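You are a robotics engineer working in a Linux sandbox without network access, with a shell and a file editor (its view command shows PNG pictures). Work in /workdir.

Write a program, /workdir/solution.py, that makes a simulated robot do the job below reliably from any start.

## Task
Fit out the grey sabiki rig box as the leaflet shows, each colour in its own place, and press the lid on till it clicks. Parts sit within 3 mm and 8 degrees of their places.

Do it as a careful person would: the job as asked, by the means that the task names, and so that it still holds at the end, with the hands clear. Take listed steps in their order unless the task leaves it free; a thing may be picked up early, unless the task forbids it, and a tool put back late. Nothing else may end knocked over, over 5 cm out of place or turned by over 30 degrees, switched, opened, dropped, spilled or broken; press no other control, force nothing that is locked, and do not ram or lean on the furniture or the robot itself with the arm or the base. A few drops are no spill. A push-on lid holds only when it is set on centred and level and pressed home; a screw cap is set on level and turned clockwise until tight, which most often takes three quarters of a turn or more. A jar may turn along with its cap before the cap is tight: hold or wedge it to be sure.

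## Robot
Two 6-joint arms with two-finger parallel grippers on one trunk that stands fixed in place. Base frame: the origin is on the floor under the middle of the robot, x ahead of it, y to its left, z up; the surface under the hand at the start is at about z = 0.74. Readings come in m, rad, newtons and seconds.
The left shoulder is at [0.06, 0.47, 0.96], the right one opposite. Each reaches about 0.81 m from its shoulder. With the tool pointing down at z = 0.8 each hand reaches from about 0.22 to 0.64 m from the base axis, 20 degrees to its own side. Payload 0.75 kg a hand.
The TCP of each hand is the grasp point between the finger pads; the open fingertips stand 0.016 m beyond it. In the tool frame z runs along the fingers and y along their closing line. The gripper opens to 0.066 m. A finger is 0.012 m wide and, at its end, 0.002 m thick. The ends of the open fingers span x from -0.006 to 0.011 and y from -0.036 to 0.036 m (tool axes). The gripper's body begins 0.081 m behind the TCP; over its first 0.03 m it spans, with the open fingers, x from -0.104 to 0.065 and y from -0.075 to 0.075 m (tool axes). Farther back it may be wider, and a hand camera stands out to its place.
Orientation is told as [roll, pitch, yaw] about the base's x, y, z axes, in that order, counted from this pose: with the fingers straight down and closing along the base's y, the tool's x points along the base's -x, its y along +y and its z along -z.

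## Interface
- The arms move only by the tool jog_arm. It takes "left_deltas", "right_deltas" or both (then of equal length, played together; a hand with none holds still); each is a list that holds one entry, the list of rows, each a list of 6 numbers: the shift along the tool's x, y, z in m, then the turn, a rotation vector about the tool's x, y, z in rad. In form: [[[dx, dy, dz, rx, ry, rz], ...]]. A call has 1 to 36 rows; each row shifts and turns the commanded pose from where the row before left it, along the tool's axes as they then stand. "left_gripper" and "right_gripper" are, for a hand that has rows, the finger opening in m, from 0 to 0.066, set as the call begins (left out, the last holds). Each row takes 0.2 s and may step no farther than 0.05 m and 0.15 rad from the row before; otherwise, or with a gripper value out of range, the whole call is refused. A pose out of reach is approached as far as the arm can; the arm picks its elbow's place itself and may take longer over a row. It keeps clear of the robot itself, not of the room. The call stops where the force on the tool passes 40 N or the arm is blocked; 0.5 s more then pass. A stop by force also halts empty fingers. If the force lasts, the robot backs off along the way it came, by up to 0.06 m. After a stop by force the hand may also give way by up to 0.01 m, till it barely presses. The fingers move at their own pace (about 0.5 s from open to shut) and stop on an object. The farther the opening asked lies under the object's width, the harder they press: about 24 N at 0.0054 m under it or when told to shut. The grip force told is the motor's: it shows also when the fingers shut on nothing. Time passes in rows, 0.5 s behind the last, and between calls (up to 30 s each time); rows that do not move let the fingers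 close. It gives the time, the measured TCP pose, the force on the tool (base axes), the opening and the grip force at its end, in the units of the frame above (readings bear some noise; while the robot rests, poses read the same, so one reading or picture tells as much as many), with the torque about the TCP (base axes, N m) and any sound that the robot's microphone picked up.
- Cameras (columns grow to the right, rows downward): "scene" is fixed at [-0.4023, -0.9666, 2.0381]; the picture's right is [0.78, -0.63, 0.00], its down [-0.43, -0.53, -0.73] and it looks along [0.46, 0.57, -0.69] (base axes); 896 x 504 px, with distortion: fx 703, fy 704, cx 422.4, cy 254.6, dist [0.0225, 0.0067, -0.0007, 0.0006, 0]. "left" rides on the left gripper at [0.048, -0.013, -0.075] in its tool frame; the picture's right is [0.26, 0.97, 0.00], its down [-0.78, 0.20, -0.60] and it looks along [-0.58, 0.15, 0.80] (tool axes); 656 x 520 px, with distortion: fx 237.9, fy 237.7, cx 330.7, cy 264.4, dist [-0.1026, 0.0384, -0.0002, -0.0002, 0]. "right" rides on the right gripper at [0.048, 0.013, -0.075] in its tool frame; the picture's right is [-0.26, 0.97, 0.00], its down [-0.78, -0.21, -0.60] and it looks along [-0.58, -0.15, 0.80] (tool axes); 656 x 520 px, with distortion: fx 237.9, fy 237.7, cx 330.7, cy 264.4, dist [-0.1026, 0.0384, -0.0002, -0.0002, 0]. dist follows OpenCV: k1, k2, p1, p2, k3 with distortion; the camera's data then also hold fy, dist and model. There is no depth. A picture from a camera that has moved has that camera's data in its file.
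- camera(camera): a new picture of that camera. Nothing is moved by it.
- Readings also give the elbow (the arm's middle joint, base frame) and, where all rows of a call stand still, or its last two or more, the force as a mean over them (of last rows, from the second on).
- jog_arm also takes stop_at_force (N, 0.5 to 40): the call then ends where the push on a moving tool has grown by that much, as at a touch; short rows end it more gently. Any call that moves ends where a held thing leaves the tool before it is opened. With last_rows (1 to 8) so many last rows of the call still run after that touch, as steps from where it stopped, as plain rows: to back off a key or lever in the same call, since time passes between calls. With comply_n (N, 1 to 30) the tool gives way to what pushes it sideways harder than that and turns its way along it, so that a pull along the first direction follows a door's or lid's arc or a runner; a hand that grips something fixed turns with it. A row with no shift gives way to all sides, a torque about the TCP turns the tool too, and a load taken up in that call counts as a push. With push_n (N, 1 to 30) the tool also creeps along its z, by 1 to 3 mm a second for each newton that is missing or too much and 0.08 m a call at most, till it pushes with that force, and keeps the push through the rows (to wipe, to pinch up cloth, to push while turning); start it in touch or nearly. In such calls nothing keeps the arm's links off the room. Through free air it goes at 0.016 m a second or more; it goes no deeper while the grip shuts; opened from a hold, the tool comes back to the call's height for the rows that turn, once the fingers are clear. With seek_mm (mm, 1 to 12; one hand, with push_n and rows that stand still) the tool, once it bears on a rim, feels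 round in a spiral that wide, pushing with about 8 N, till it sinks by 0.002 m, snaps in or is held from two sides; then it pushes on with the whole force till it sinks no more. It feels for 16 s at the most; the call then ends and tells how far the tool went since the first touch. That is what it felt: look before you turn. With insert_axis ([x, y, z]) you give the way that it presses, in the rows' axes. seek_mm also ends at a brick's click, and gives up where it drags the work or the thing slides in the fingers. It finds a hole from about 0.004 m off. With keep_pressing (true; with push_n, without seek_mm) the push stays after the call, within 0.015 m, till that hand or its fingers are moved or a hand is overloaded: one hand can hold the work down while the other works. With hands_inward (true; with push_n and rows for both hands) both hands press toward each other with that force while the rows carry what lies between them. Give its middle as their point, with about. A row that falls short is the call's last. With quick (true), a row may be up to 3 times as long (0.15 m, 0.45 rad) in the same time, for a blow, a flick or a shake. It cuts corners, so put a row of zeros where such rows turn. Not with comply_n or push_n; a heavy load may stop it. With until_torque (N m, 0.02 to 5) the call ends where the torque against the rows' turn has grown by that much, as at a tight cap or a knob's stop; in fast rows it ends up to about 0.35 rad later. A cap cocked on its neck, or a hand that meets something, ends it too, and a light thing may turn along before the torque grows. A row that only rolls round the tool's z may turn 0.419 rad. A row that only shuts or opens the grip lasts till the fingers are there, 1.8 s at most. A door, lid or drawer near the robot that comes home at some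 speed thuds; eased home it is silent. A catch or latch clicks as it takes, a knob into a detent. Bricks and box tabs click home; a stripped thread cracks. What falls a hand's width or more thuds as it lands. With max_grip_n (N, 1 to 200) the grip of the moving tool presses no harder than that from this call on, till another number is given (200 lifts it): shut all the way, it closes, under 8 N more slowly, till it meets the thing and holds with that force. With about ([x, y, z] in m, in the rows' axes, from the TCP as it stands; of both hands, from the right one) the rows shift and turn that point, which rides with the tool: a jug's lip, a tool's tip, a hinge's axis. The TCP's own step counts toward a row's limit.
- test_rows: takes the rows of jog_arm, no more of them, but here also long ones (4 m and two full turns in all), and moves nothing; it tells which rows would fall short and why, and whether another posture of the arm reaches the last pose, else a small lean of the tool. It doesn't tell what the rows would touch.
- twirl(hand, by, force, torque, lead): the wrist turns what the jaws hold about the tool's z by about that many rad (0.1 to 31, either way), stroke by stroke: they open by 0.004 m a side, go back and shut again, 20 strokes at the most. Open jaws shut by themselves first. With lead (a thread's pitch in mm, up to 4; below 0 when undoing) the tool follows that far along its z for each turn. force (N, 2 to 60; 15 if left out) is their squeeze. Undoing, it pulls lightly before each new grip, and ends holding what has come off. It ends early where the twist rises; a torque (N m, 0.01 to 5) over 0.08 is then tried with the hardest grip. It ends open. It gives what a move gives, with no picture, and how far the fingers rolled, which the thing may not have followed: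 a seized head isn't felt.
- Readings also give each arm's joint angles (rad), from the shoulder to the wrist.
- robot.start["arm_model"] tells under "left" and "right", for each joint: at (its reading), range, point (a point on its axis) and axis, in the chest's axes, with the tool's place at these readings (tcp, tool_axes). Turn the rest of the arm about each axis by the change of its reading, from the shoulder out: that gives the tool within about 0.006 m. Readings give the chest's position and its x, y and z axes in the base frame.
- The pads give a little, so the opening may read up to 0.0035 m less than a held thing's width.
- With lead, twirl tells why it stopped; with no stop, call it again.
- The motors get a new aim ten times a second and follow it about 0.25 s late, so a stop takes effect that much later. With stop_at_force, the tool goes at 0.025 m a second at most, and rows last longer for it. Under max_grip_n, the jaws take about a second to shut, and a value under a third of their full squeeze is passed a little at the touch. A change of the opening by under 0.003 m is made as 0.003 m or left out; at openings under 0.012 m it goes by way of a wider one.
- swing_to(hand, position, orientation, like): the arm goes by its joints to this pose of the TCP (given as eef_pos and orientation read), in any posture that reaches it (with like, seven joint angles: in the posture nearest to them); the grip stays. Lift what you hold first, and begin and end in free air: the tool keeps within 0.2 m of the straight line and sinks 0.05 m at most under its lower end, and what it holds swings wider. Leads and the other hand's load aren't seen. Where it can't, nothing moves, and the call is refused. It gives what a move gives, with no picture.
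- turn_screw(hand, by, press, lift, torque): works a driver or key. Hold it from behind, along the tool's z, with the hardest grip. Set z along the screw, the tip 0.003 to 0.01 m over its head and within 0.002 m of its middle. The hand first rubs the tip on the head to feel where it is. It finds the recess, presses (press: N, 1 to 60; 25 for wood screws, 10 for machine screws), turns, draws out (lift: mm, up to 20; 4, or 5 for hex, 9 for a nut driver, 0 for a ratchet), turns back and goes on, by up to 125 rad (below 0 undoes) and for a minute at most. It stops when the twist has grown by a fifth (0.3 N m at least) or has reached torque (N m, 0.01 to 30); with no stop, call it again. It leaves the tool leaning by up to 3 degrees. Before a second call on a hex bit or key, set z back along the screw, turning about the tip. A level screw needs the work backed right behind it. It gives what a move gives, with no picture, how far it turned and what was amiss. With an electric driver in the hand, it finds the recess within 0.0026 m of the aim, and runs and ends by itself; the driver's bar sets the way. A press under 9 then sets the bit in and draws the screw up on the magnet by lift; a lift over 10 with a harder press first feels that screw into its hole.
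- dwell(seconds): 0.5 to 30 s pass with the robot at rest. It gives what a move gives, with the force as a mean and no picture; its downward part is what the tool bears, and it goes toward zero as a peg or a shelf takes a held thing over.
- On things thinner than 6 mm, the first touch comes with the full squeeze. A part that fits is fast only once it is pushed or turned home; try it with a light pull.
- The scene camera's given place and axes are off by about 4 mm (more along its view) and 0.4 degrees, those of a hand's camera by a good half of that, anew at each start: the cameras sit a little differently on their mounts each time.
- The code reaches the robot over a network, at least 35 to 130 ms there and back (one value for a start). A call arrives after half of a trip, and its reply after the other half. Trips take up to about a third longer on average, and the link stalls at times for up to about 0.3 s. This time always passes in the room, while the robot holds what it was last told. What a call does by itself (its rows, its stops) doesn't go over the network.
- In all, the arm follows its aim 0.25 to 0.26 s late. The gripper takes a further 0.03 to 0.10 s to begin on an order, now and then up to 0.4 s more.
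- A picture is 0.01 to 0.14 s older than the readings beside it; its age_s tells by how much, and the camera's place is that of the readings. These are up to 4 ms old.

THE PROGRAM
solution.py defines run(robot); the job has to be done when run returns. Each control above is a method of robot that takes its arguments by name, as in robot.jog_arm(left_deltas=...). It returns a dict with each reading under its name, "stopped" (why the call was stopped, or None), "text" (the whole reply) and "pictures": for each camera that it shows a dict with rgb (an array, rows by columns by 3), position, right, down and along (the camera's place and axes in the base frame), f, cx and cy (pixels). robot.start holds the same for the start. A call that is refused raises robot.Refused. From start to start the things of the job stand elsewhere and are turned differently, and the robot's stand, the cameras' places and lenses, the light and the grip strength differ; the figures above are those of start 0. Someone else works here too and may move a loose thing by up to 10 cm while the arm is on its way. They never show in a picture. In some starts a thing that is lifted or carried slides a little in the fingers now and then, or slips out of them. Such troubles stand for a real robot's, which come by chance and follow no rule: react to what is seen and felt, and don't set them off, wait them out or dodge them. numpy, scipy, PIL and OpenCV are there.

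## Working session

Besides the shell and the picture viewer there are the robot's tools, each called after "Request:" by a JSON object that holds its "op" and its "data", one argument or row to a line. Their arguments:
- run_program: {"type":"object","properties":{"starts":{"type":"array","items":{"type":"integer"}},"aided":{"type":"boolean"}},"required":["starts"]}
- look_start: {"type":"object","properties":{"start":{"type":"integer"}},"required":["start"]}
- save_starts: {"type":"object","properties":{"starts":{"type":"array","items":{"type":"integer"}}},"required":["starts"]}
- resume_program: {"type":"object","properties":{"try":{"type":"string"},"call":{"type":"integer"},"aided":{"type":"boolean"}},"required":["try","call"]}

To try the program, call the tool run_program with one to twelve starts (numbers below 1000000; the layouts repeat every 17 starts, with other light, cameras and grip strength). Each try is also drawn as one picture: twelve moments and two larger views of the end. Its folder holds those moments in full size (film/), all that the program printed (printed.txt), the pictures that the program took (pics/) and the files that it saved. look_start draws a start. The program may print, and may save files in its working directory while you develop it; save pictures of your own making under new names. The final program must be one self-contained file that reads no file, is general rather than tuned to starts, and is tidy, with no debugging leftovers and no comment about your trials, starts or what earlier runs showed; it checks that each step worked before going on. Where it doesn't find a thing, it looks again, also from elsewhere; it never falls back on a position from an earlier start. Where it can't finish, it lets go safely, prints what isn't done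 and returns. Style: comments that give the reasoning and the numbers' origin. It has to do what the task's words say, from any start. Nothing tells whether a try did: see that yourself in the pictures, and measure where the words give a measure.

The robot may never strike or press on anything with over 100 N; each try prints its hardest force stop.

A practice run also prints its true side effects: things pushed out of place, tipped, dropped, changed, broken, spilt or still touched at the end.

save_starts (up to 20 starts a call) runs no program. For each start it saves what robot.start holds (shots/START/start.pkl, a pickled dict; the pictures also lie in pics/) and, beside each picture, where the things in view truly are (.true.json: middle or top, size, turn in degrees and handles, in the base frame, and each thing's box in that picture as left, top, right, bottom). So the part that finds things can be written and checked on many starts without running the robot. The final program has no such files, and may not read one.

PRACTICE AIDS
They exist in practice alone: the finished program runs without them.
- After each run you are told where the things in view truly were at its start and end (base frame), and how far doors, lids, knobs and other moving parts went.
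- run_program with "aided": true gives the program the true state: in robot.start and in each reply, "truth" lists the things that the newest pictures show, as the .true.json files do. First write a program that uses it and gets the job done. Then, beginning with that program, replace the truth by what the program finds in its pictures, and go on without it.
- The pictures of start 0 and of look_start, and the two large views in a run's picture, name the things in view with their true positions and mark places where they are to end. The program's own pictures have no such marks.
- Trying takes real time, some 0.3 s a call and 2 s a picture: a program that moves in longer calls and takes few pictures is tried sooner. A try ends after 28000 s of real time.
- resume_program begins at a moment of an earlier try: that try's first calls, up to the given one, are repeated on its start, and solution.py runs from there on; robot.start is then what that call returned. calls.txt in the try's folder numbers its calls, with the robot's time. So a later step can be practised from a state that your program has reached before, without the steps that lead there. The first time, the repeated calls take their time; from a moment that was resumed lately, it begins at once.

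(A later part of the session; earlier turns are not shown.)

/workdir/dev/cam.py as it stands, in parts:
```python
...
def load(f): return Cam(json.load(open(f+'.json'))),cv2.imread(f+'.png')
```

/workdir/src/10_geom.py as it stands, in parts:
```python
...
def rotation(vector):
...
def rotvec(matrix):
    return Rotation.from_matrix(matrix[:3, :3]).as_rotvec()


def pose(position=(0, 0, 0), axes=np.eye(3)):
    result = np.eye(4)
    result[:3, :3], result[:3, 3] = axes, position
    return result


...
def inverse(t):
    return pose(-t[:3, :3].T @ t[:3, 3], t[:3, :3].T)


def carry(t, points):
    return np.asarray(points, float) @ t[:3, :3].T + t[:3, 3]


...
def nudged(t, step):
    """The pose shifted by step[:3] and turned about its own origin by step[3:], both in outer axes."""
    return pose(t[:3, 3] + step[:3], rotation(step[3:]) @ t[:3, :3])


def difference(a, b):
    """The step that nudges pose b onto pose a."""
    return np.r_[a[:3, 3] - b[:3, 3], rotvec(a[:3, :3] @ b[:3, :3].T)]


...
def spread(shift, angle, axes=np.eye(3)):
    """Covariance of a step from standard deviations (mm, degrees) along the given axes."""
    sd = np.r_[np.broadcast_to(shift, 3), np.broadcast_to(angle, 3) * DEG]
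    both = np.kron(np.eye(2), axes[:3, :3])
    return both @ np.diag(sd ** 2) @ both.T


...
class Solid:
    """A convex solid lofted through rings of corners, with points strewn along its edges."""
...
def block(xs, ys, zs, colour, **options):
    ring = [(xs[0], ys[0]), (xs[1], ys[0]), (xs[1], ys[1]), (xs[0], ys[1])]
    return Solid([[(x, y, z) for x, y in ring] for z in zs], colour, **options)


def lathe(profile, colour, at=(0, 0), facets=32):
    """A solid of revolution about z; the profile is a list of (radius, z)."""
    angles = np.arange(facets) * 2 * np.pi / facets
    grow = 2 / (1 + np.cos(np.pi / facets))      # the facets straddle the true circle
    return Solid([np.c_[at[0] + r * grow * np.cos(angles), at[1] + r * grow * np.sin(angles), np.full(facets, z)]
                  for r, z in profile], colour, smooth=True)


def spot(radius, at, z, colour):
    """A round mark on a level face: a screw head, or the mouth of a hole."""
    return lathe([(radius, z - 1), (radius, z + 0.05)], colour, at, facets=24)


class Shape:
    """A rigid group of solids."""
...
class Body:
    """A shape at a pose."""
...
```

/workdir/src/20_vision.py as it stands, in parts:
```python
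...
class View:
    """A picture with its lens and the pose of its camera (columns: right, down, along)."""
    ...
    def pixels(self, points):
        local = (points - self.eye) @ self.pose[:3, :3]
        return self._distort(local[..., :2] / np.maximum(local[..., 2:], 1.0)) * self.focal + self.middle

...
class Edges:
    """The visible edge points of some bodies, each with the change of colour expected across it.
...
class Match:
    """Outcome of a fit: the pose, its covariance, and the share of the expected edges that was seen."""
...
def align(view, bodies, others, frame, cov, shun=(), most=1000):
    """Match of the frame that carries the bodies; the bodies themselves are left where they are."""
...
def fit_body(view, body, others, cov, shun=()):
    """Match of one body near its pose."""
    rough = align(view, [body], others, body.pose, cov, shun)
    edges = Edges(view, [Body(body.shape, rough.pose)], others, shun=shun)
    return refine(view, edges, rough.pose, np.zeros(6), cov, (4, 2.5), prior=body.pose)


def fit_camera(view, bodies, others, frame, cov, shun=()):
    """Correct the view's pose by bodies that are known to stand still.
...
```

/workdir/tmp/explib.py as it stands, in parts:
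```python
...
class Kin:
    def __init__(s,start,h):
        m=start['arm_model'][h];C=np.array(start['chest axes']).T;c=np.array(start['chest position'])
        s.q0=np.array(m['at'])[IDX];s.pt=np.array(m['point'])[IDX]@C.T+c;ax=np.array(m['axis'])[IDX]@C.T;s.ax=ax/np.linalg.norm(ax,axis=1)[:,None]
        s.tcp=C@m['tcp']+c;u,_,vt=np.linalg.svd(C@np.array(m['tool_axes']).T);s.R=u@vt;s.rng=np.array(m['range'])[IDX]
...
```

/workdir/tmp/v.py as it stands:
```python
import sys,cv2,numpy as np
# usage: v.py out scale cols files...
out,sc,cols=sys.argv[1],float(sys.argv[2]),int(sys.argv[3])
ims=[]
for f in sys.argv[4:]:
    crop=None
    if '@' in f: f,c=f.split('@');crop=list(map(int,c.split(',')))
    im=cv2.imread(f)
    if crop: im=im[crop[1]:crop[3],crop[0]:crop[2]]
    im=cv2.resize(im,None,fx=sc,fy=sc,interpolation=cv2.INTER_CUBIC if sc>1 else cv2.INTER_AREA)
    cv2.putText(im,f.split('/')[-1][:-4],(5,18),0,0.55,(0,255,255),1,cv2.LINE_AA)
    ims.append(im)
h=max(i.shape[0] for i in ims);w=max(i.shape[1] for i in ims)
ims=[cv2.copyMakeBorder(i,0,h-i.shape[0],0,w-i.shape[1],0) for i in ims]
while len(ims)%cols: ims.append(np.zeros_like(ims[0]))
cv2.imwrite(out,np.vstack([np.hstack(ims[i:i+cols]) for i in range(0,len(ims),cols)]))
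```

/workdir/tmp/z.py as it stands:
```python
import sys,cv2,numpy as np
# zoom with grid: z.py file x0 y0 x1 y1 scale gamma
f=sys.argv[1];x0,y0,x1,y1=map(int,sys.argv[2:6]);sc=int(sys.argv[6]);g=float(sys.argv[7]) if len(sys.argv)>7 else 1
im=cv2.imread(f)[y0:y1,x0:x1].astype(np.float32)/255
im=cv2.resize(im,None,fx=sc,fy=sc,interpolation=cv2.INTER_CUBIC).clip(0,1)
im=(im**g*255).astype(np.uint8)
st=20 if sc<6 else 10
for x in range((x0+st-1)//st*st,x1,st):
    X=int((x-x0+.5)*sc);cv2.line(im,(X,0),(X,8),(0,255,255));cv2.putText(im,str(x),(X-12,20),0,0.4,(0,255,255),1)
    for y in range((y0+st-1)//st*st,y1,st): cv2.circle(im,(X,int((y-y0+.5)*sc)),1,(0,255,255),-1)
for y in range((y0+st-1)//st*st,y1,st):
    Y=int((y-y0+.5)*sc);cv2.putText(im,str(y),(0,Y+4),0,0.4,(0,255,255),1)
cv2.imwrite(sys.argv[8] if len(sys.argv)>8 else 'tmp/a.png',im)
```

View /workdir/tmp/a.png

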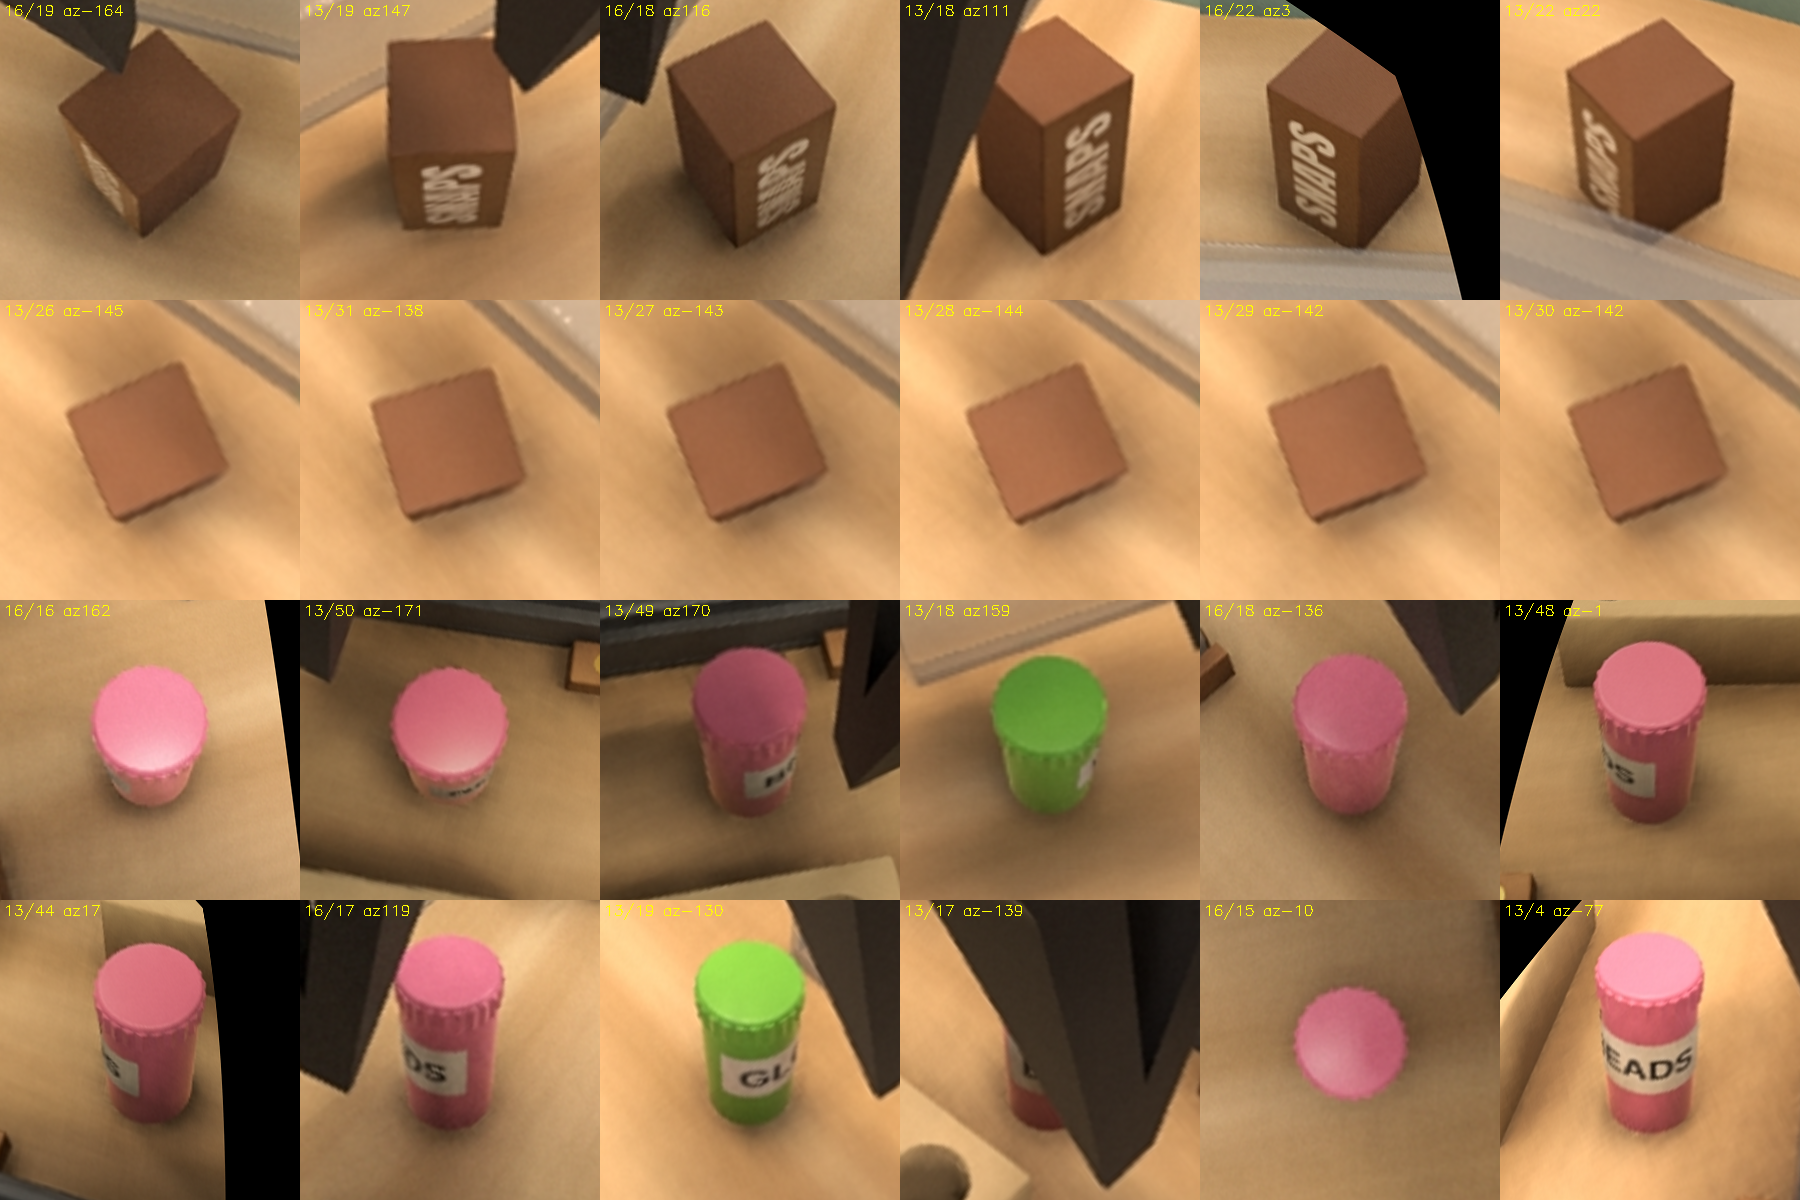

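```bash
cd /workdir; cat > src/30_kit.py <<'E'
# ------------------------------------------------------------------ the kit
# Kit axes: the origin lies on the board under the middle of the box, y runs along the box
# to the robot's left, z is up. Sizes were measured in close pictures of the kit; colours
# are those of a level face in plain light, and only their ratios count.

BACKGROUND, TABLE, BOARD = (150, 140, 130), (108, 122, 98), (222, 176, 122)
GREY, WOOD, BRASS, WHITE = (100, 98, 96), (178, 126, 80), (235, 195, 110), (240, 235, 225)

TABLE_Z, FLOOR_Z, SHOULDER_Z, LIP_Z = -18, 2, 18, 24
BAY_X, DIVIDER_X, WINDER_X = -31.5, -11, 19.5       # the three rows of the box, front to back
SLOT_YS = range(90, -91, -30)
GROOVE_YS, RING_YS = (6, -71), (-16, -49)

# Where the board's holders keep the parts that are not loose.
STAND_X, STAND_YS = -15, range(151, 356, 34)
STRIP_X, STRIP_YS = -155, {8: 270, 7: 190, 6: 310, 5: 230}      # by the sinker's radius
CLIP_X, CLIP_YS = -140, (-20, -65)
RAIL_X, RAIL_Y = 80, -250


def kit_shape():
    """The table, the board with its holders, and the empty box."""
    solids = [block((-245, 500), (-900, 700), (-40, TABLE_Z), TABLE, drawn=False),
              block((-194.6, 104.4), (-379.3, 379.3), (TABLE_Z, 0), BOARD),
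              block((-47, 47), (-108, 108), (0, FLOOR_Z), (72, 70, 68), drawn=False),
              block((STAND_X - 25, STAND_X + 25), (151, 355), (0, 0.1), (85, 68, 48), drawn=False),
              block((STRIP_X - 14.2, STRIP_X + 14.2), (170, 330), (0, 12), WOOD)]
    solids += [spot(r + 1.3, (STRIP_X, y), 12, (50, 35, 25)) for r, y in STRIP_YS.items()]
    for y in RING_YS:
        solids += [lathe([(14.2, FLOOR_Z), (14.2, 14.5)], GREY, (BAY_X, y)), spot(11.9, (BAY_X, y), 14.5, (60, 58, 56))]

    def add(colour, xs, ys, zs):
        solids.append(block(xs, ys, zs, colour))

    for s in (-1, 1):
        def band(middle, near, far):
            return middle + s * near, middle + s * far

        for x, y, zs in ((53.5, 114.5, (0, SHOULDER_Z)), (50, 111, (SHOULDER_Z, LIP_Z))):
            add(GREY, band(0, 47, x), (-y, y), zs)
            add(GREY, (-x, x), band(0, 108, y), zs)
        add(GREY, (-47, -16), band(0, 105, 108), (FLOOR_Z, 16))
        add(GREY, band(DIVIDER_X, 2.9, 4.9), (-108, 108), (FLOOR_Z, 10))
        for y in SLOT_YS:
            add(GREY, (-6, 47), band(y, 8.9, 11), (FLOOR_Z, 20))
        for y in GROOVE_YS:
            add(GREY, (-47, -16), band(y, 2.9, 4.9), (FLOOR_Z, 16))
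        add(WOOD, band(0, 54.4, 65.9), (-25, 25), (0, 9))
        add(WOOD, (-25, 25), band(0, 115.5, 127), (0, 9))
        for e in (-1, 1):
            add(GREY, band(DIVIDER_X, 2.9, 4.9), (e * 104, e * 108), (FLOOR_Z, LIP_Z))
            solids += [spot(3, (s * 60.1, e * 16), 9, BRASS), spot(3, (e * 16, s * 121.2), 9, BRASS)]
            add(WOOD, band(RAIL_X, 2.2, 8), (RAIL_Y + e * 65, RAIL_Y + e * 95), (0, 12))
        add(WOOD, band(STAND_X, 25.4, 33.1), (137.2, 369.4), (0, 13.8))
        for y in STAND_YS:
            add(WOOD, (STAND_X - 25.4, STAND_X + 25.4), band(y, 9.4, 13.2), (0, 14))
        for y in CLIP_YS:
            add(WOOD, (CLIP_X - 17, CLIP_X + 17), band(y, 1.8, 8), (0, 12))
    return Shape(solids)


E
cat > dev/lib.py <<'E'
import os
os.environ['OMP_NUM_THREADS']='1';os.environ['OPENBLAS_NUM_THREADS']='1'
import sys,pickle,json,glob,time
for f in sorted(glob.glob('/workdir/src/*.py')): exec(compile(open(f).read(),f,'exec'))
np.set_printoptions(suppress=True,linewidth=200,precision=2)
def draw(view,edges,sc=2,g=0.7,im=None,col=(0,255,0)):
    if im is None: im=(cv2.resize(view.rgb[:,:,::-1]/255,None,fx=sc,fy=sc,interpolation=cv2.INTER_CUBIC).clip(0,1)**g*255).astype(np.uint8)
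    for u in view.pixels(edges.points): 
        x,y=np.round((u+.5)*sc-.5).astype(int);im[max(y,0):y+min(sc,2),max(x,0):x+min(sc,2)]=col
    return im
def truth(st):
    seen={}
    for c in ['scene','right','left']:
        for t in json.load(open(f'/workdir/shots/{st}/pics/000_{c}.true.json'))['things']: seen[(t['name'],tuple(t['centre']))]=t
    return list(seen.values())
def origin(st):
    st%=17;return np.array([480+50*(st==15),10-50*(st==0)+50*(st in(1,8,10,15)),758.])
def start(st): return pickle.load(open(f'/workdir/shots/{st}/start.pkl','rb'))
def sheet(ims,cols,out='/workdir/tmp/a.png'):
    h=max(i.shape[0] for i in ims);w=max(i.shape[1] for i in ims)
    ims=[cv2.copyMakeBorder(i,0,h-i.shape[0],0,w-i.shape[1],0) for i in ims]
    while len(ims)%cols: ims.append(np.zeros_like(ims[0]))
    cv2.imwrite(out,np.vstack([np.hstack(ims[i:i+cols]) for i in range(0,len(ims),cols)]))
E
cat > tmp/t1.py <<'E'
exec(open('dev/lib.py').read())
K=kit_shape();print(len(K.points),len(K.solids))
out={}
for st in range(17):
    v=View(start(st)['pictures']['scene']);t=time.time();res=[]
    for yaw in (-20,-10,0,10,20):
        f=pose((450,0,758),rotation(Z*yaw*DEG))
        m=align(v,[Body(K,f)],[],f,spread((60,60,5),(.3,.3,4)));res.append(m)
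    m=max(res,key=lambda m:m.score)
    v.pose=inverse(m.pose)@v.told
    m2=fit_camera(v,[Body(K)],[],np.eye(4),spread(6,.5))
    kit=v.told@inverse(v.pose);out[st]=v.pose
    print(st,[round(r.score,2) for r in res],'%.2f'%m2.score,kit[:3,3]-origin(st),rotvec(kit)/DEG,'%.1f'%(time.time()-t))
pickle.dump(out,open('tmp/scene_poses.pkl','wb'))
E
python3 tmp/t1.py
```

```text
20396 83
0 [np.float64(0.13), np.float64(0.38), np.float64(0.38), np.float64(0.39), np.float64(0.19)] 0.39 [-15.23   3.48   2.08] [-0.03  0.33 -0.09] 1.8
1 [np.float64(0.25), np.float64(0.45), np.float64(0.44), np.float64(0.44), np.float64(0.26)] 0.46 [ 2.34 -1.73  2.99] [ 0.21 -0.06  0.09] 1.4
2 [np.float64(0.45), np.float64(0.46), np.float64(0.48), np.float64(0.48), np.float64(0.45)] 0.49 [9.5  0.73 0.95] [-0.02 -0.58 -0.1 ] 1.4
3 [np.float64(0.43), np.float64(0.45), np.float64(0.46), np.float64(0.45), np.float64(0.43)] 0.47 [ 7.7   1.77 13.21] [ 0.24 -0.33 -0.18] 1.6
4 [np.float64(0.13), np.float64(0.39), np.float64(0.4), np.float64(0.4), np.float64(0.1)] 0.39 [12.07 -0.21  2.02] [ 0.16 -0.3   0.04] 1.6
5 [np.float64(0.12), np.float64(0.45), np.float64(0.46), np.float64(0.45), np.float64(0.12)] 0.45 [ 0.53 -5.17 -3.55] [-0.34  0.05 -0.07] 1.9
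6 [np.float64(0.12), np.float64(0.47), np.float64(0.48), np.float64(0.49), np.float64(0.46)] 0.48 [ 4.36 -3.2  11.53] [-0.12 -0.29  0.1 ] 1.7
7 [np.float64(0.13), np.float64(0.39), np.float64(0.4), np.float64(0.39), np.float64(0.37)] 0.39 [  1.27 -17.48   5.54] [-0.58 -0.28 -0.41] 1.6
8 [np.float64(0.47), np.float64(0.53), np.float64(0.51), np.float64(0.51), np.float64(0.49)] 0.53 [6.31 7.05 7.43] [ 0.46 -0.12 -0.13] 1.5
9 [np.float64(0.12), np.float64(0.42), np.float64(0.4), np.float64(0.4), np.float64(0.39)] 0.39 [-0.3   5.13 -2.37] [ 0.44 -0.05  0.15] 1.7
10 [np.float64(0.47), np.float64(0.47), np.float64(0.47), np.float64(0.46), np.float64(0.45)] 0.48 [-5.65  3.82  0.79] [ 0.16  0.74 -0.02] 1.7
11 [np.float64(0.19), np.float64(0.4), np.float64(0.41), np.float64(0.41), np.float64(0.4)] 0.40 [-15.26  21.21  10.64] [0.65 0.33 0.27] 2.0
12 [np.float64(0.51), np.float64(0.54), np.float64(0.57), np.float64(0.56), np.float64(0.54)] 0.57 [8.41 2.43 0.59] [ 0.17  0.07 -0.49] 1.9
13 [np.float64(0.13), np.float64(0.39), np.float64(0.4), np.float64(0.41), np.float64(0.39)] 0.40 [-8.88 -5.68  2.71] [-0.23 -0.14 -0.24] 1.9
14 [np.float64(0.14), np.float64(0.42), np.float64(0.42), np.float64(0.41), np.float64(0.29)] 0.42 [ 2.92 -7.46 -0.45] [-0.1   0.16 -0.46] 1.6
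15 [np.float64(0.09), np.float64(0.33), np.float64(0.33), np.float64(0.34), np.float64(0.08)] 0.35 [ 1.88 -3.15  6.59] [ 0.07 -0.14 -0.31] 1.7
16 [np.float64(0.13), np.float64(0.45), np.float64(0.47), np.float64(0.46), np.float64(0.44)] 0.47 [3.53 5.11 4.08] [0.01 0.16 0.12] 1.8
```

```bash
cd /workdir; python3 tmp/z.py shots/12/pics/000_scene.png 500 60 820 400 3 0.8 tmp/c1.png; python3 tmp/z.py shots/10/pics/000_scene.png 340 0 660 240 3 0.8 tmp/c2.png; python3 tmp/v.py tmp/a.png 1 2 tmp/c1.png tmp/c2.png
```

```text
(no output)
```

View /workdir/tmp/a.png

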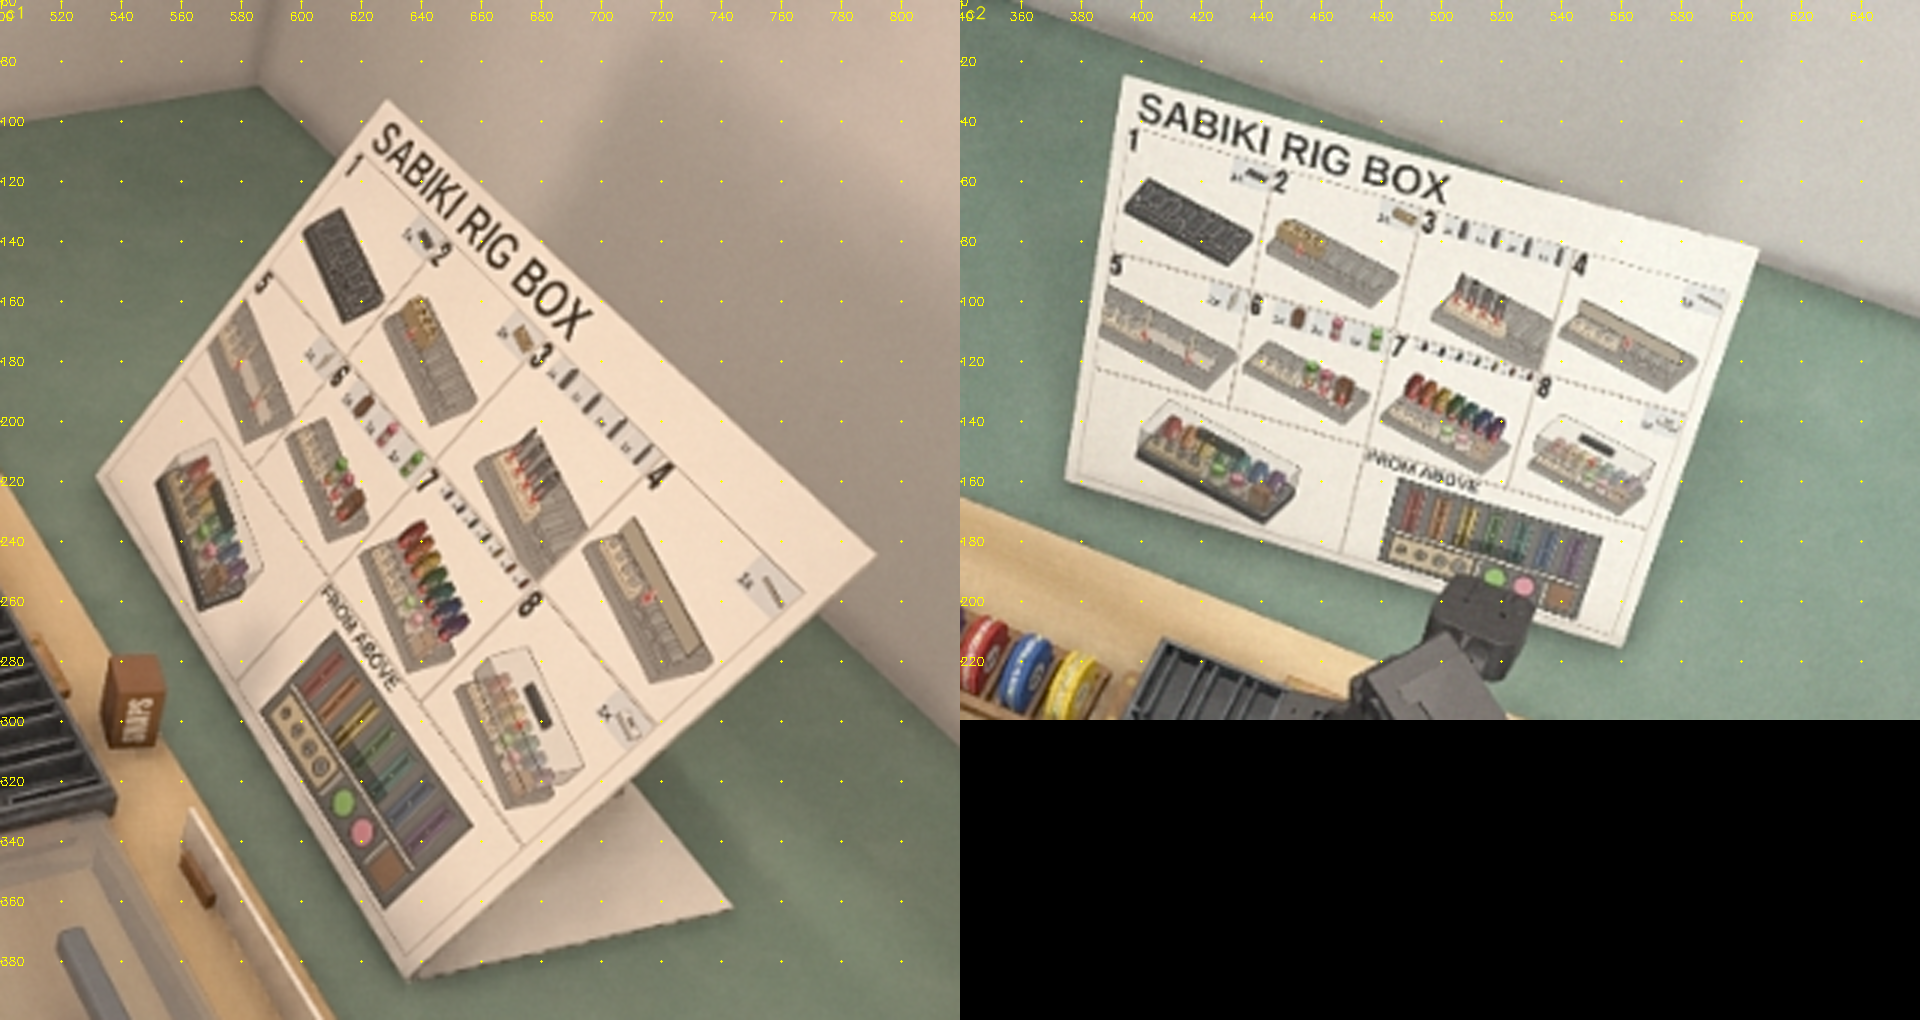

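```bash
cd /workdir; cat > tmp/t2.py <<'E'
exec(open('dev/lib.py').read())
from scipy.optimize import least_squares
SP=pickle.load(open('tmp/scene_poses.pkl','rb'))
obs={12:[(531.5,218.5),(636,386.5),(792,244),(628.5,92.5)],10:[(374.5,160),(560,215.5),(606,82.5),(394,24.5)]}
for st,o in obs.items():
    v=View(start(st)['pictures']['scene']);v.pose=SP[st]
    def f(x):
        T=pose((x[0],x[1],-17),rotation(Z*x[2])@rotation(Y*x[3]))
        return (v.pixels(carry(T,[(0,x[4],0),(0,-x[4],0),(0,-x[4],x[5]),(0,x[4],x[5])]))-o).ravel()
    s=least_squares(f,[150,0,0,.4,200,300]);print(st,s.x,s.x[2:4]/DEG,s.fun)
W,H,L=s.x[4],s.x[5],s.x[3]
ring=lambda z:[(z*np.tan(L),-W,z),(z*np.tan(L),W,z),(z*np.tan(L)+3,W,z),(z*np.tan(L)+3,-W,z)]
E=Shape([Solid([ring(0),ring(H*np.cos(L))],(250,240,225))]);K=Body(kit_shape());ims=[]
for st in range(17):
    v=View(start(st)['pictures']['scene']);v.pose=SP[st]
    m=fit_body(v,Body(E,pose((160,0,-17))),[K],spread((25,30,.5),(.1,.3,4)))
    print(st,'%.2f'%m.score,m.pose[:3,3]+origin(st)-origin(2),m.pose[:3,3],rotvec(m.pose)/DEG)
    ims.append(draw(v,Edges(v,[Body(E,m.pose)],[K]),1)[:400,300:])
sheet([cv2.resize(i,None,fx=.6,fy=.6,interpolation=cv2.INTER_AREA) for i in ims],5)
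E
python3 tmp/t2.py
```

```text
12 [169.39 -32.56  -0.03   0.52 211.2  302.4 ] [-1.95 29.52] [ 0.23  0.19 -0.21 -0.24  0.21  0.15 -0.26 -0.1 ]
10 [175.9   31.98   0.09   0.51 210.27 303.03] [ 5.17 29.45] [-0.01 -0.07 -0.18  0.    0.18 -0.08 -0.01  0.14]
0 0.80 [160.72 -38.51 -17.61] [160.72  11.49 -17.61] [ 0.11 -0.26 -2.74]
1 0.79 [146.49 125.23 -17.32] [146.49  75.23 -17.32] [-0.04 -0.49 -1.08]
2 0.68 [160.04 -32.02 -17.56] [160.04 -32.02 -17.56] [ 0.09 -0.01 -6.73]
3 0.69 [185.73  17.88 -16.99] [185.73  17.88 -16.99] [  0.06   0.1  -12.58]
4 0.70 [182.14  40.64 -17.54] [182.14  40.64 -17.54] [ 0.16 -0.56 -1.55]
5 0.68 [166.55 100.63 -17.27] [166.55 100.63 -17.27] [-0.   -0.83 -3.6 ]
6 0.77 [159.64  38.99 -17.38] [159.64  38.99 -17.38] [ 0.01 -0.82  9.05]
7 0.74 [159.43  73.74 -17.53] [159.43  73.74 -17.53] [ 0.07 -0.1  -2.08]
8 0.69 [161.68  34.31 -17.52] [161.68 -15.69 -17.52] [ 0.22  0.12 -2.68]
9 0.73 [162.09 -56.97 -17.47] [162.09 -56.97 -17.47] [-0.04 -0.52 -0.07]
10 0.69 [176.1   81.87 -17.36] [176.1   31.87 -17.36] [ 0.02 -0.94  5.04]
11 0.85 [145.84  73.98 -17.15] [145.84  73.98 -17.15] [ 0.04 -0.19  3.93]
12 0.67 [166.14 -32.71 -17.45] [166.14 -32.71 -17.45] [ 0.23  0.11 -2.11]
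13 0.81 [148.04 -71.03 -17.15] [148.04 -71.03 -17.15] [ 0.    0.69 -3.85]
14 0.95 [179.21   4.93 -16.41] [179.21   4.93 -16.41] [ 0.   -0.35  6.34]
15 0.50 [208.28 -20.27 -17.17] [158.28 -70.27 -17.17] [ 0.07  0.08 -7.82]
16 0.83 [160.53  72.86 -16.39] [160.53  72.86 -16.39] [ 0.02 -0.34  4.18]
```

```bash
cd /workdir; cat > src/50_arm.py <<'E'
# ------------------------------------------------------------------ the arms

JOINTS = [0, 1, 3, 4, 5, 6]         # the third of the seven readings belongs to no joint


def about(axis, angles):
    """Rotation matrices about a coordinate axis (0, 1, 2) for an array of angles."""
    i, j = (axis + 1) % 3, (axis + 2) % 3
    result = np.zeros(np.shape(angles) + (3, 3))
    result[..., axis, axis] = 1
    result[..., i, i] = result[..., j, j] = np.cos(angles)
    result[..., j, i], result[..., i, j] = np.sin(angles), -np.sin(angles)
    return result


class Linkage:
    """The arm as its readings take it to be: waist, shoulder, elbow and a three-axis wrist."""

    def __init__(self, start, side):
        model = start["arm_model"][side]
        shoulder, elbow, wrist, tcp = 1000 * np.array([model["point"][i] for i in (1, 3, 5)] + [model["tcp"]])
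        self.shoulder = shoulder + 1000 * np.array(start["chest position"])
        self.upper, self.fore, self.hand = np.linalg.norm([elbow - shoulder, wrist - elbow, tcp - wrist], axis=1)
        self.sense = np.sign(model["axis"][0][2])       # the left arm's rolling joints count the other way
        outward = about(2, self.sense * model["at"][0])[:, 0]
        self.crank = np.arctan2((elbow - shoulder) @ outward, (elbow - shoulder)[2]) - model["at"][1]
        self.limits = np.array(model["range"])[JOINTS].T

    def forward(self, q):
        q = np.moveaxis(q, -1, 0)
        waist = about(2, self.sense * q[0])
        forearm = waist @ about(1, q[1] + q[2])
        axes = forearm @ about(2, self.sense * q[3]) @ about(1, q[4]) @ about(2, self.sense * q[5])
        result = np.tile(np.eye(4), q.shape[1:] + (1, 1))
        result[..., :3, :3] = axes
        result[..., :3, 3] = (self.shoulder + self.upper * (waist @ about(1, q[1] + self.crank))[..., 2]
                              + self.fore * forearm[..., 2] + self.hand * axes[..., 2])
        return result

    def joints(self, tools):
        """Joint angles with the elbow up; a pose out of reach gets a straight elbow."""
        x, y, z = np.moveaxis(tools[..., :3, 3] - self.hand * tools[..., :3, 2] - self.shoulder, -1, 0)
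        bend = np.arccos(((x * x + y * y + z * z - self.upper ** 2 - self.fore ** 2)
                          / (2 * self.upper * self.fore)).clip(-1, 1))
        waist = np.arctan2(y, x)
        lift = np.arctan2(np.hypot(x, y), z) - np.arctan2(self.fore * np.sin(bend), self.upper + self.fore * np.cos(bend))
        m = np.swapaxes(about(2, waist) @ about(1, lift + bend), -1, -2) @ tools[..., :3, :3]
        return np.stack([self.sense * waist, lift - self.crank, bend + self.crank,
                         self.sense * np.arctan2(m[..., 1, 2], m[..., 0, 2]), np.arccos(m[..., 2, 2].clip(-1, 1)),
                         self.sense * np.arctan2(m[..., 2, 1], -m[..., 2, 0])], -1)


class Calibration:
    """Where the hand truly is in kit axes for given joint readings, learnt from the pictures.

    A Kalman filter holds 18 errors: of the arm's footing, of each joint's zero and of the hand on the wrist.
    """

    ENCODER = 0.45e-3       # rad; the joints read in steps of 1.5 mrad
    DRIFT = 0.25e-3         # rad per picture, for what the 18 errors do not explain

    def __init__(self, links, kit_in_base):
        self.links = links
        self.footing = inverse(kit_in_base) @ pose(links.shoulder)
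        self.doubt = np.diag(np.r_[[12.0] * 3, [0.015] * 3, [0.04] * 6, [3.0] * 3, [0.01] * 3] ** 2)
        self.errors, self.cov = np.zeros(18), self.doubt

    def _ends(self, errors):
        return nudged(self.footing, errors[:6]) @ pose(-self.links.shoulder), nudged(np.eye(4), errors[12:])

    def tool(self, q, errors=None):
        errors = self.errors if errors is None else errors
        foot, tip = self._ends(errors)
        return foot @ self.links.forward(q + errors[6:12]) @ tip

    def joints(self, tools):
        foot, tip = self._ends(self.errors)
        return self.links.joints(inverse(foot) @ tools @ inverse(tip)) - self.errors[6:12]

    def _linear(self, q):
        """The tool's derivatives by the errors, and the covariance of its pose."""
        now = self.tool(q)
        slopes = np.array([difference(self.tool(q, self.errors + 1e-5 * e), now) for e in np.eye(18)]).T / 1e-5
        by_joints = slopes[:, 6:12]
        return slopes, slopes @ self.cov @ slopes.T + self.ENCODER ** 2 * by_joints @ by_joints.T + spread(0.15, 0.03)

    def spread(self, q):
        return self._linear(q)[1]

    def learn(self, q, match):
        """Take over a match that was made with spread(q) as its prior."""
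        slopes, prior = self._linear(q)
        gain = self.cov @ slopes.T @ np.linalg.inv(prior)
        aim = nudged(self.tool(q), slopes @ gain @ difference(match.pose, self.tool(q)))
        self.errors = self.errors + gain @ difference(match.pose, self.tool(q))
        self.errors = self.errors + gain @ difference(aim, self.tool(q))        # what the linear step left over
        self.cov = self.cov - gain @ (prior - match.cov) @ gain.T
        self.cov[6:12, 6:12] += self.DRIFT ** 2 * np.eye(6)

    def loosen(self, share):
        self.cov = self.cov + share ** 2 * self.doubt


E
cat > tmp/t3.py <<'E'
exec(open('dev/lib.py').read())
for st in (13,16):
  S=start(st);R=pickle.load(open(f'tmp/reg_005_start{st}.pkl','rb'))
  for h in('left','right'):
    L=Linkage(S,h);C=Calibration(L,pose(origin(st)));print(st,h,L.upper,L.fore,L.hand,L.crank)
    E=[]
    for r in R:
        if r['h']!=h or r['score']<.4: continue
        q=np.array(r['r'][h+'_joint angles'])[JOINTS]
        told=pose(-origin(st))@L.forward(q)
        assert np.abs(L.joints(L.forward(q))-q).max()<1e-6
        P=C.spread(q);d=difference(r['tool'],C.tool(q));Rm=spread(.15,.05)
        K=P@np.linalg.inv(P+Rm);m=Match(nudged(C.tool(q),K@d),P-K@P,1,1)
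        e=difference(r['tool'],told);E.append(e)
        if len(E)<9 or len(E)%5==0: print('  ',r['i'],'raw',e[:3].round(0),(e[3:]/DEG).round(1),'pred',d[:3].round(1),(d[3:]/DEG).round(1),'sd',np.sqrt(np.diag(P))[:3].round(1),'chi %.1f'%np.sqrt(d@np.linalg.solve(P+Rm,d)/6))
        C.learn(q,m)
    print(C.errors[:3],C.errors[3:12]*1e3,C.errors[12:15],C.errors[15:]*1e3)
E
python3 tmp/t3.py
```

```text
13 left 305.8202249688532 300.00023333324253 199.7270887986905 0.1959698183337181
   41 raw [2. 2. 1.] [-3.6  1.6 -0.5] pred [1.9 2.3 0.9] [-3.6  1.6 -0.5] sd [21.4 25.2 28.4] chi 0.8
   43 raw [ 0. -1.  2.] [-3.6  2.5 -0.7] pred [-1.3 -2.4 -0.3] [-0.7  0.3  0. ] sd [4.4 4.2 1.3] chi 0.5
   44 raw [0. 0. 2.] [-3.2  2.6 -1.4] pred [ 0.8 -0.2 -0.4] [-0.  -0.1 -0.1] sd [2.2 1.  1. ] chi 0.6
   46 raw [3. 4. 1.] [-3.1  2.  -1.2] pred [ 1.1  0.9 -0.2] [0.1 0.1 0. ] sd [0.7 0.6 0.5] chi 1.0
   48 raw [-0.  5.  1.] [-3.   2.6 -0.7] pred [-0.2  0.2 -0.3] [-0.1  0.  -0. ] sd [0.7 0.7 0.4] chi 0.5
   49 raw [2. 3. 1.] [-2.5  2.6  0.2] pred [-0.   0.8 -0.4] [ 0.1 -0.1  0.1] sd [0.5 0.9 0.7] chi 0.6
   50 raw [-2.  5.  1.] [-2.3  2.7  0.3] pred [-0.6 -0.7  0.1] [-0.1 -0.1 -0. ] sd [0.4 0.4 0.5] chi 1.1
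   52 raw [-2.  4.  1.] [-2.4  2.2 -0.2] pred [ 0.4 -0.1  0.5] [ 0.1 -0.1 -0.1] sd [0.7 0.6 0.5] chi 0.8
   57 raw [ 5. -2.  5.] [-2.9  2.6 -0.2] pred [ 3.7 -2.3  4. ] [ 0.7  1.3 -0.1] sd [0.5 0.4 0.7] chi 8.9
   62 raw [ 2. -3.  5.] [-2.6  2.  -0.2] pred [-1.3 -0.5 -0.2] [ 0.4 -0.1  0.1] sd [0.3 0.3 0.3] chi 3.0
[-2.97  6.48 24.74] [  4.48   8.95   0.4  -17.77  41.69   0.89  70.28 -39.72 -50.75] [-2.55 -0.26 -0.68] [-2.41 -1.85 -0.96]
13 right 305.83886280196634 300.03083174900536 199.73938019329088 0.19603033481516852
   0 raw [-5.  9.  1.] [ 4.  -2.6 -2.8] pred [-5.1  8.5  0.9] [ 4.  -2.6 -2.8] sd [23.5 24.  29.6] chi 0.9
   1 raw [-5.  7.  2.] [ 4.1 -2.5 -2.8] pred [ 0.2 -0.8  0.3] [0.1 0.  0. ] sd [0.9 1.  0.8] chi 0.7
   2 raw [-5.  7.  4.] [ 4.2 -2.3 -2.8] pred [-0.1 -0.5 -0.6] [-0.1  0.1 -0. ] sd [0.5 0.6 0.7] chi 0.6
   3 raw [-6.  8.  5.] [ 4.5 -1.9 -2.6] pred [-0.2  0.3  0.1] [ 0.  -0.1  0.1] sd [0.6 0.5 0.9] chi 0.4
   4 raw [-4.  8.  3.] [ 4.3 -2.1 -2.8] pred [1.5 0.5 0.6] [ 0.2 -0.1  0. ] sd [1.6 2.1 0.6] chi 0.6
   5 raw [-5.  9.  4.] [ 4.4 -1.5 -2.7] pred [-0.9  0.3 -0.1] [-0.   0.1  0. ] sd [0.7 0.7 0.6] chi 0.6
   6 raw [-4.  8.  4.] [ 4.4 -1.8 -2.6] pred [ 0.2 -0.5 -0.9] [ 0. -0.  0.] sd [0.4 0.4 0.5] chi 1.0
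   7 raw [-3.  9.  2.] [ 4.  -2.4 -2.8] pred [-0.4  0.5  1.3] [ 0. -0.  0.] sd [0.5 0.4 0.5] chi 1.2
   9 raw [-5.  9.  1.] [ 3.8 -2.3 -2.9] pred [-0.1 -0.  -0.6] [0.1 0.3 0.1] sd [0.6 0.6 0.5] chi 1.5
   15 raw [-5. 11.  2.] [ 4.4 -1.8 -2.9] pred [ 0.  -0.1  0.3] [ 0.  -0.1  0. ] sd [0.4 0.4 0.4] chi 0.4
   20 raw [-3.  6.  1.] [ 3.2 -3.4 -3.2] pred [-0.6  0.5 -0.2] [ 0.  -0.  -0.1] sd [0.3 0.4 0.5] chi 1.3
   26 raw [-2.  9.  2.] [ 2.5 -3.  -3.2] pred [0.7 2.4 0.2] [-0.5  0.6 -0.1] sd [0.3 0.3 0.4] chi 5.9
   31 raw [-1.  7.  1.] [ 2.9 -2.4 -3.3] pred [ 1.2 -0.5 -0.9] [ 0.1  0.6 -0.1] sd [0.3 0.3 0.3] chi 4.4
[-17.27  -2.6    4.74] [ -6.59   4.2   -8.81   3.    17.46 -12.98  28.04 -78.27  35.71] [ 0.31 -0.86 -2.33] [ 0.64 -1.78  3.08]
16 left 305.8573850669622 299.9900831694274 199.71534743228924 0.195902909816932
   41 raw [-0.  0. -0.] [ 0.2 -1.4 -0.9] pred [-0.5  0.2 -0.2] [ 0.2 -1.4 -0.9] sd [21.4 25.2 28.4] chi 0.3
   43 raw [ 3. -1. -1.] [ 0.  -1.3 -0.7] pred [ 3.2 -1.  -0.7] [ 0.1 -0.1  0.1] sd [4.4 4.2 1.4] chi 0.7
   44 raw [ 2. -3.  0.] [-0.4 -1.6 -0.6] pred [ 0.2 -1.4  1.4] [-0.3 -0.2  0.1] sd [2.1 1.  1. ] chi 1.5
   46 raw [-1. -1. -0.] [ 0.1 -1.4 -0.6] pred [-0.6 -0.   0.1] [ 0.1 -0.   0. ] sd [0.6 0.6 0.6] chi 0.6
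   47 raw [-2. -1. -1.] [-0.  -1.4 -0.7] pred [-0.4 -0.6 -0.3] [-0.1  0.  -0. ] sd [0.4 0.5 0.4] chi 0.6
   48 raw [-3. -3. -1.] [-0.2 -1.2 -0.8] pred [ 0.   0.4 -0.3] [-0.1  0.1 -0. ] sd [0.6 0.6 0.4] chi 0.7
   49 raw [-2. -1. -0.] [-0.5 -1.2 -1. ] pred [ 0.5 -0.2 -0.7] [-0. -0.  0.] sd [0.5 0.9 0.7] chi 0.6
   50 raw [-4. -3. -1.] [-0.5 -1.1 -1.1] pred [-0.2  0.4 -0.5] [-0.  0. -0.] sd [0.4 0.4 0.5] chi 0.6
   53 raw [ 1. -6.  1.] [-0.4 -1.4 -0.8] pred [ 0.4  0.3 -0.5] [0.1 0.  0. ] sd [0.4 0.4 0.5] chi 0.6
   61 raw [1. 0. 2.] [ 1.3 -0.2 -0.9] pred [-2.5 -0.9 -0.3] [ 0.5 -0.2  0.1] sd [0.3 0.3 0.3] chi 4.9
[-5.61  3.64 25.78] [ -4.22  11.   -17.94  -4.89  49.73  -3.92 -26.88 -53.63  -4.48] [1.31 1.65 1.92] [-3.18  4.57 -9.67]
16 right 305.9193521175148 299.9899998333278 199.8325549053507 0.19594961034824165
   0 raw [-2.  1.  2.] [-2.5 -1.6  0.2] pred [-2.2  0.6  2.1] [-2.5 -1.6  0.2] sd [23.5 24.  29.6] chi 0.5
   1 raw [-2.  0.  2.] [-2.5 -1.6  0.1] pred [ 0.2 -0.8 -0.3] [ 0. -0. -0.] sd [0.7 0.9 0.7] chi 0.5
   2 raw [-4.  1.  2.] [-2.4 -1.3  0.2] pred [-0.9  0.3  0.3] [0.1 0.2 0.1] sd [0.6 0.7 0.7] chi 0.9
   3 raw [-3. -0.  1.] [-2.2 -1.6  0.1] pred [ 0.7 -0.6  0.2] [ 0.  -0.1 -0.1] sd [0.7 0.6 0.9] chi 0.9
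   4 raw [-2. -3.  2.] [-2.3 -1.6  0.1] pred [ 2.1 -2.9  0.5] [ 0.  0. -0.] sd [1.7 2.1 0.6] chi 1.1
   5 raw [-1. -4.  1.] [-2.5 -1.3  0.1] pred [-0.7  0.3 -0.3] [-0.2  0.2  0.1] sd [0.7 0.7 0.5] chi 0.8
   6 raw [-0. -4.  1.] [-2.4 -1.3  0. ] pred [ 0.6 -0.6 -0.1] [ 0.1 -0.2 -0. ] sd [0.4 0.4 0.5] chi 1.0
   7 raw [ 0. -3.  2.] [-2.6 -1.2  0.4] pred [-0.3  0.5 -0.4] [0.  0.  0.2] sd [0.5 0.5 0.5] chi 0.9
   9 raw [2. 3. 2.] [-2.6 -1.2  0.6] pred [-0.5  0.6 -0.1] [0.1 0.2 0.1] sd [0.5 0.5 0.5] chi 1.4
   15 raw [ 1. -3.  2.] [-2.3 -1.6  0.6] pred [-0.3  0.2 -0.1] [-0.1 -0.1 -0. ] sd [0.4 0.4 0.4] chi 0.8
   20 raw [-3.  0.  3.] [-2.6 -0.8  0.9] pred [-0.1  0.1 -0.3] [-0.1 -0.1 -0. ] sd [0.3 0.4 0.4] chi 1.0
   26 raw [-3.  3.  5.] [-3.7 -0.5  0.5] pred [-1.9  4.1  1.8] [-1.2  0.  -0.3] sd [0.3 0.3 0.4] chi 9.8
   31 raw [-1.  0.  3.] [-2.9  0.1  0.4] pred [ 0.7 -1.1 -0.9] [ 0.1  0.4 -0.2] sd [0.3 0.3 0.3] chi 3.1
[0.24 1.9  4.73] [-16.09  -4.39  -4.45  17.17  15.92  -4.26 -34.83   6.17  17.66] [ 2.97  0.98 -5.33] [-0.52 -0.89 -2.04]
```

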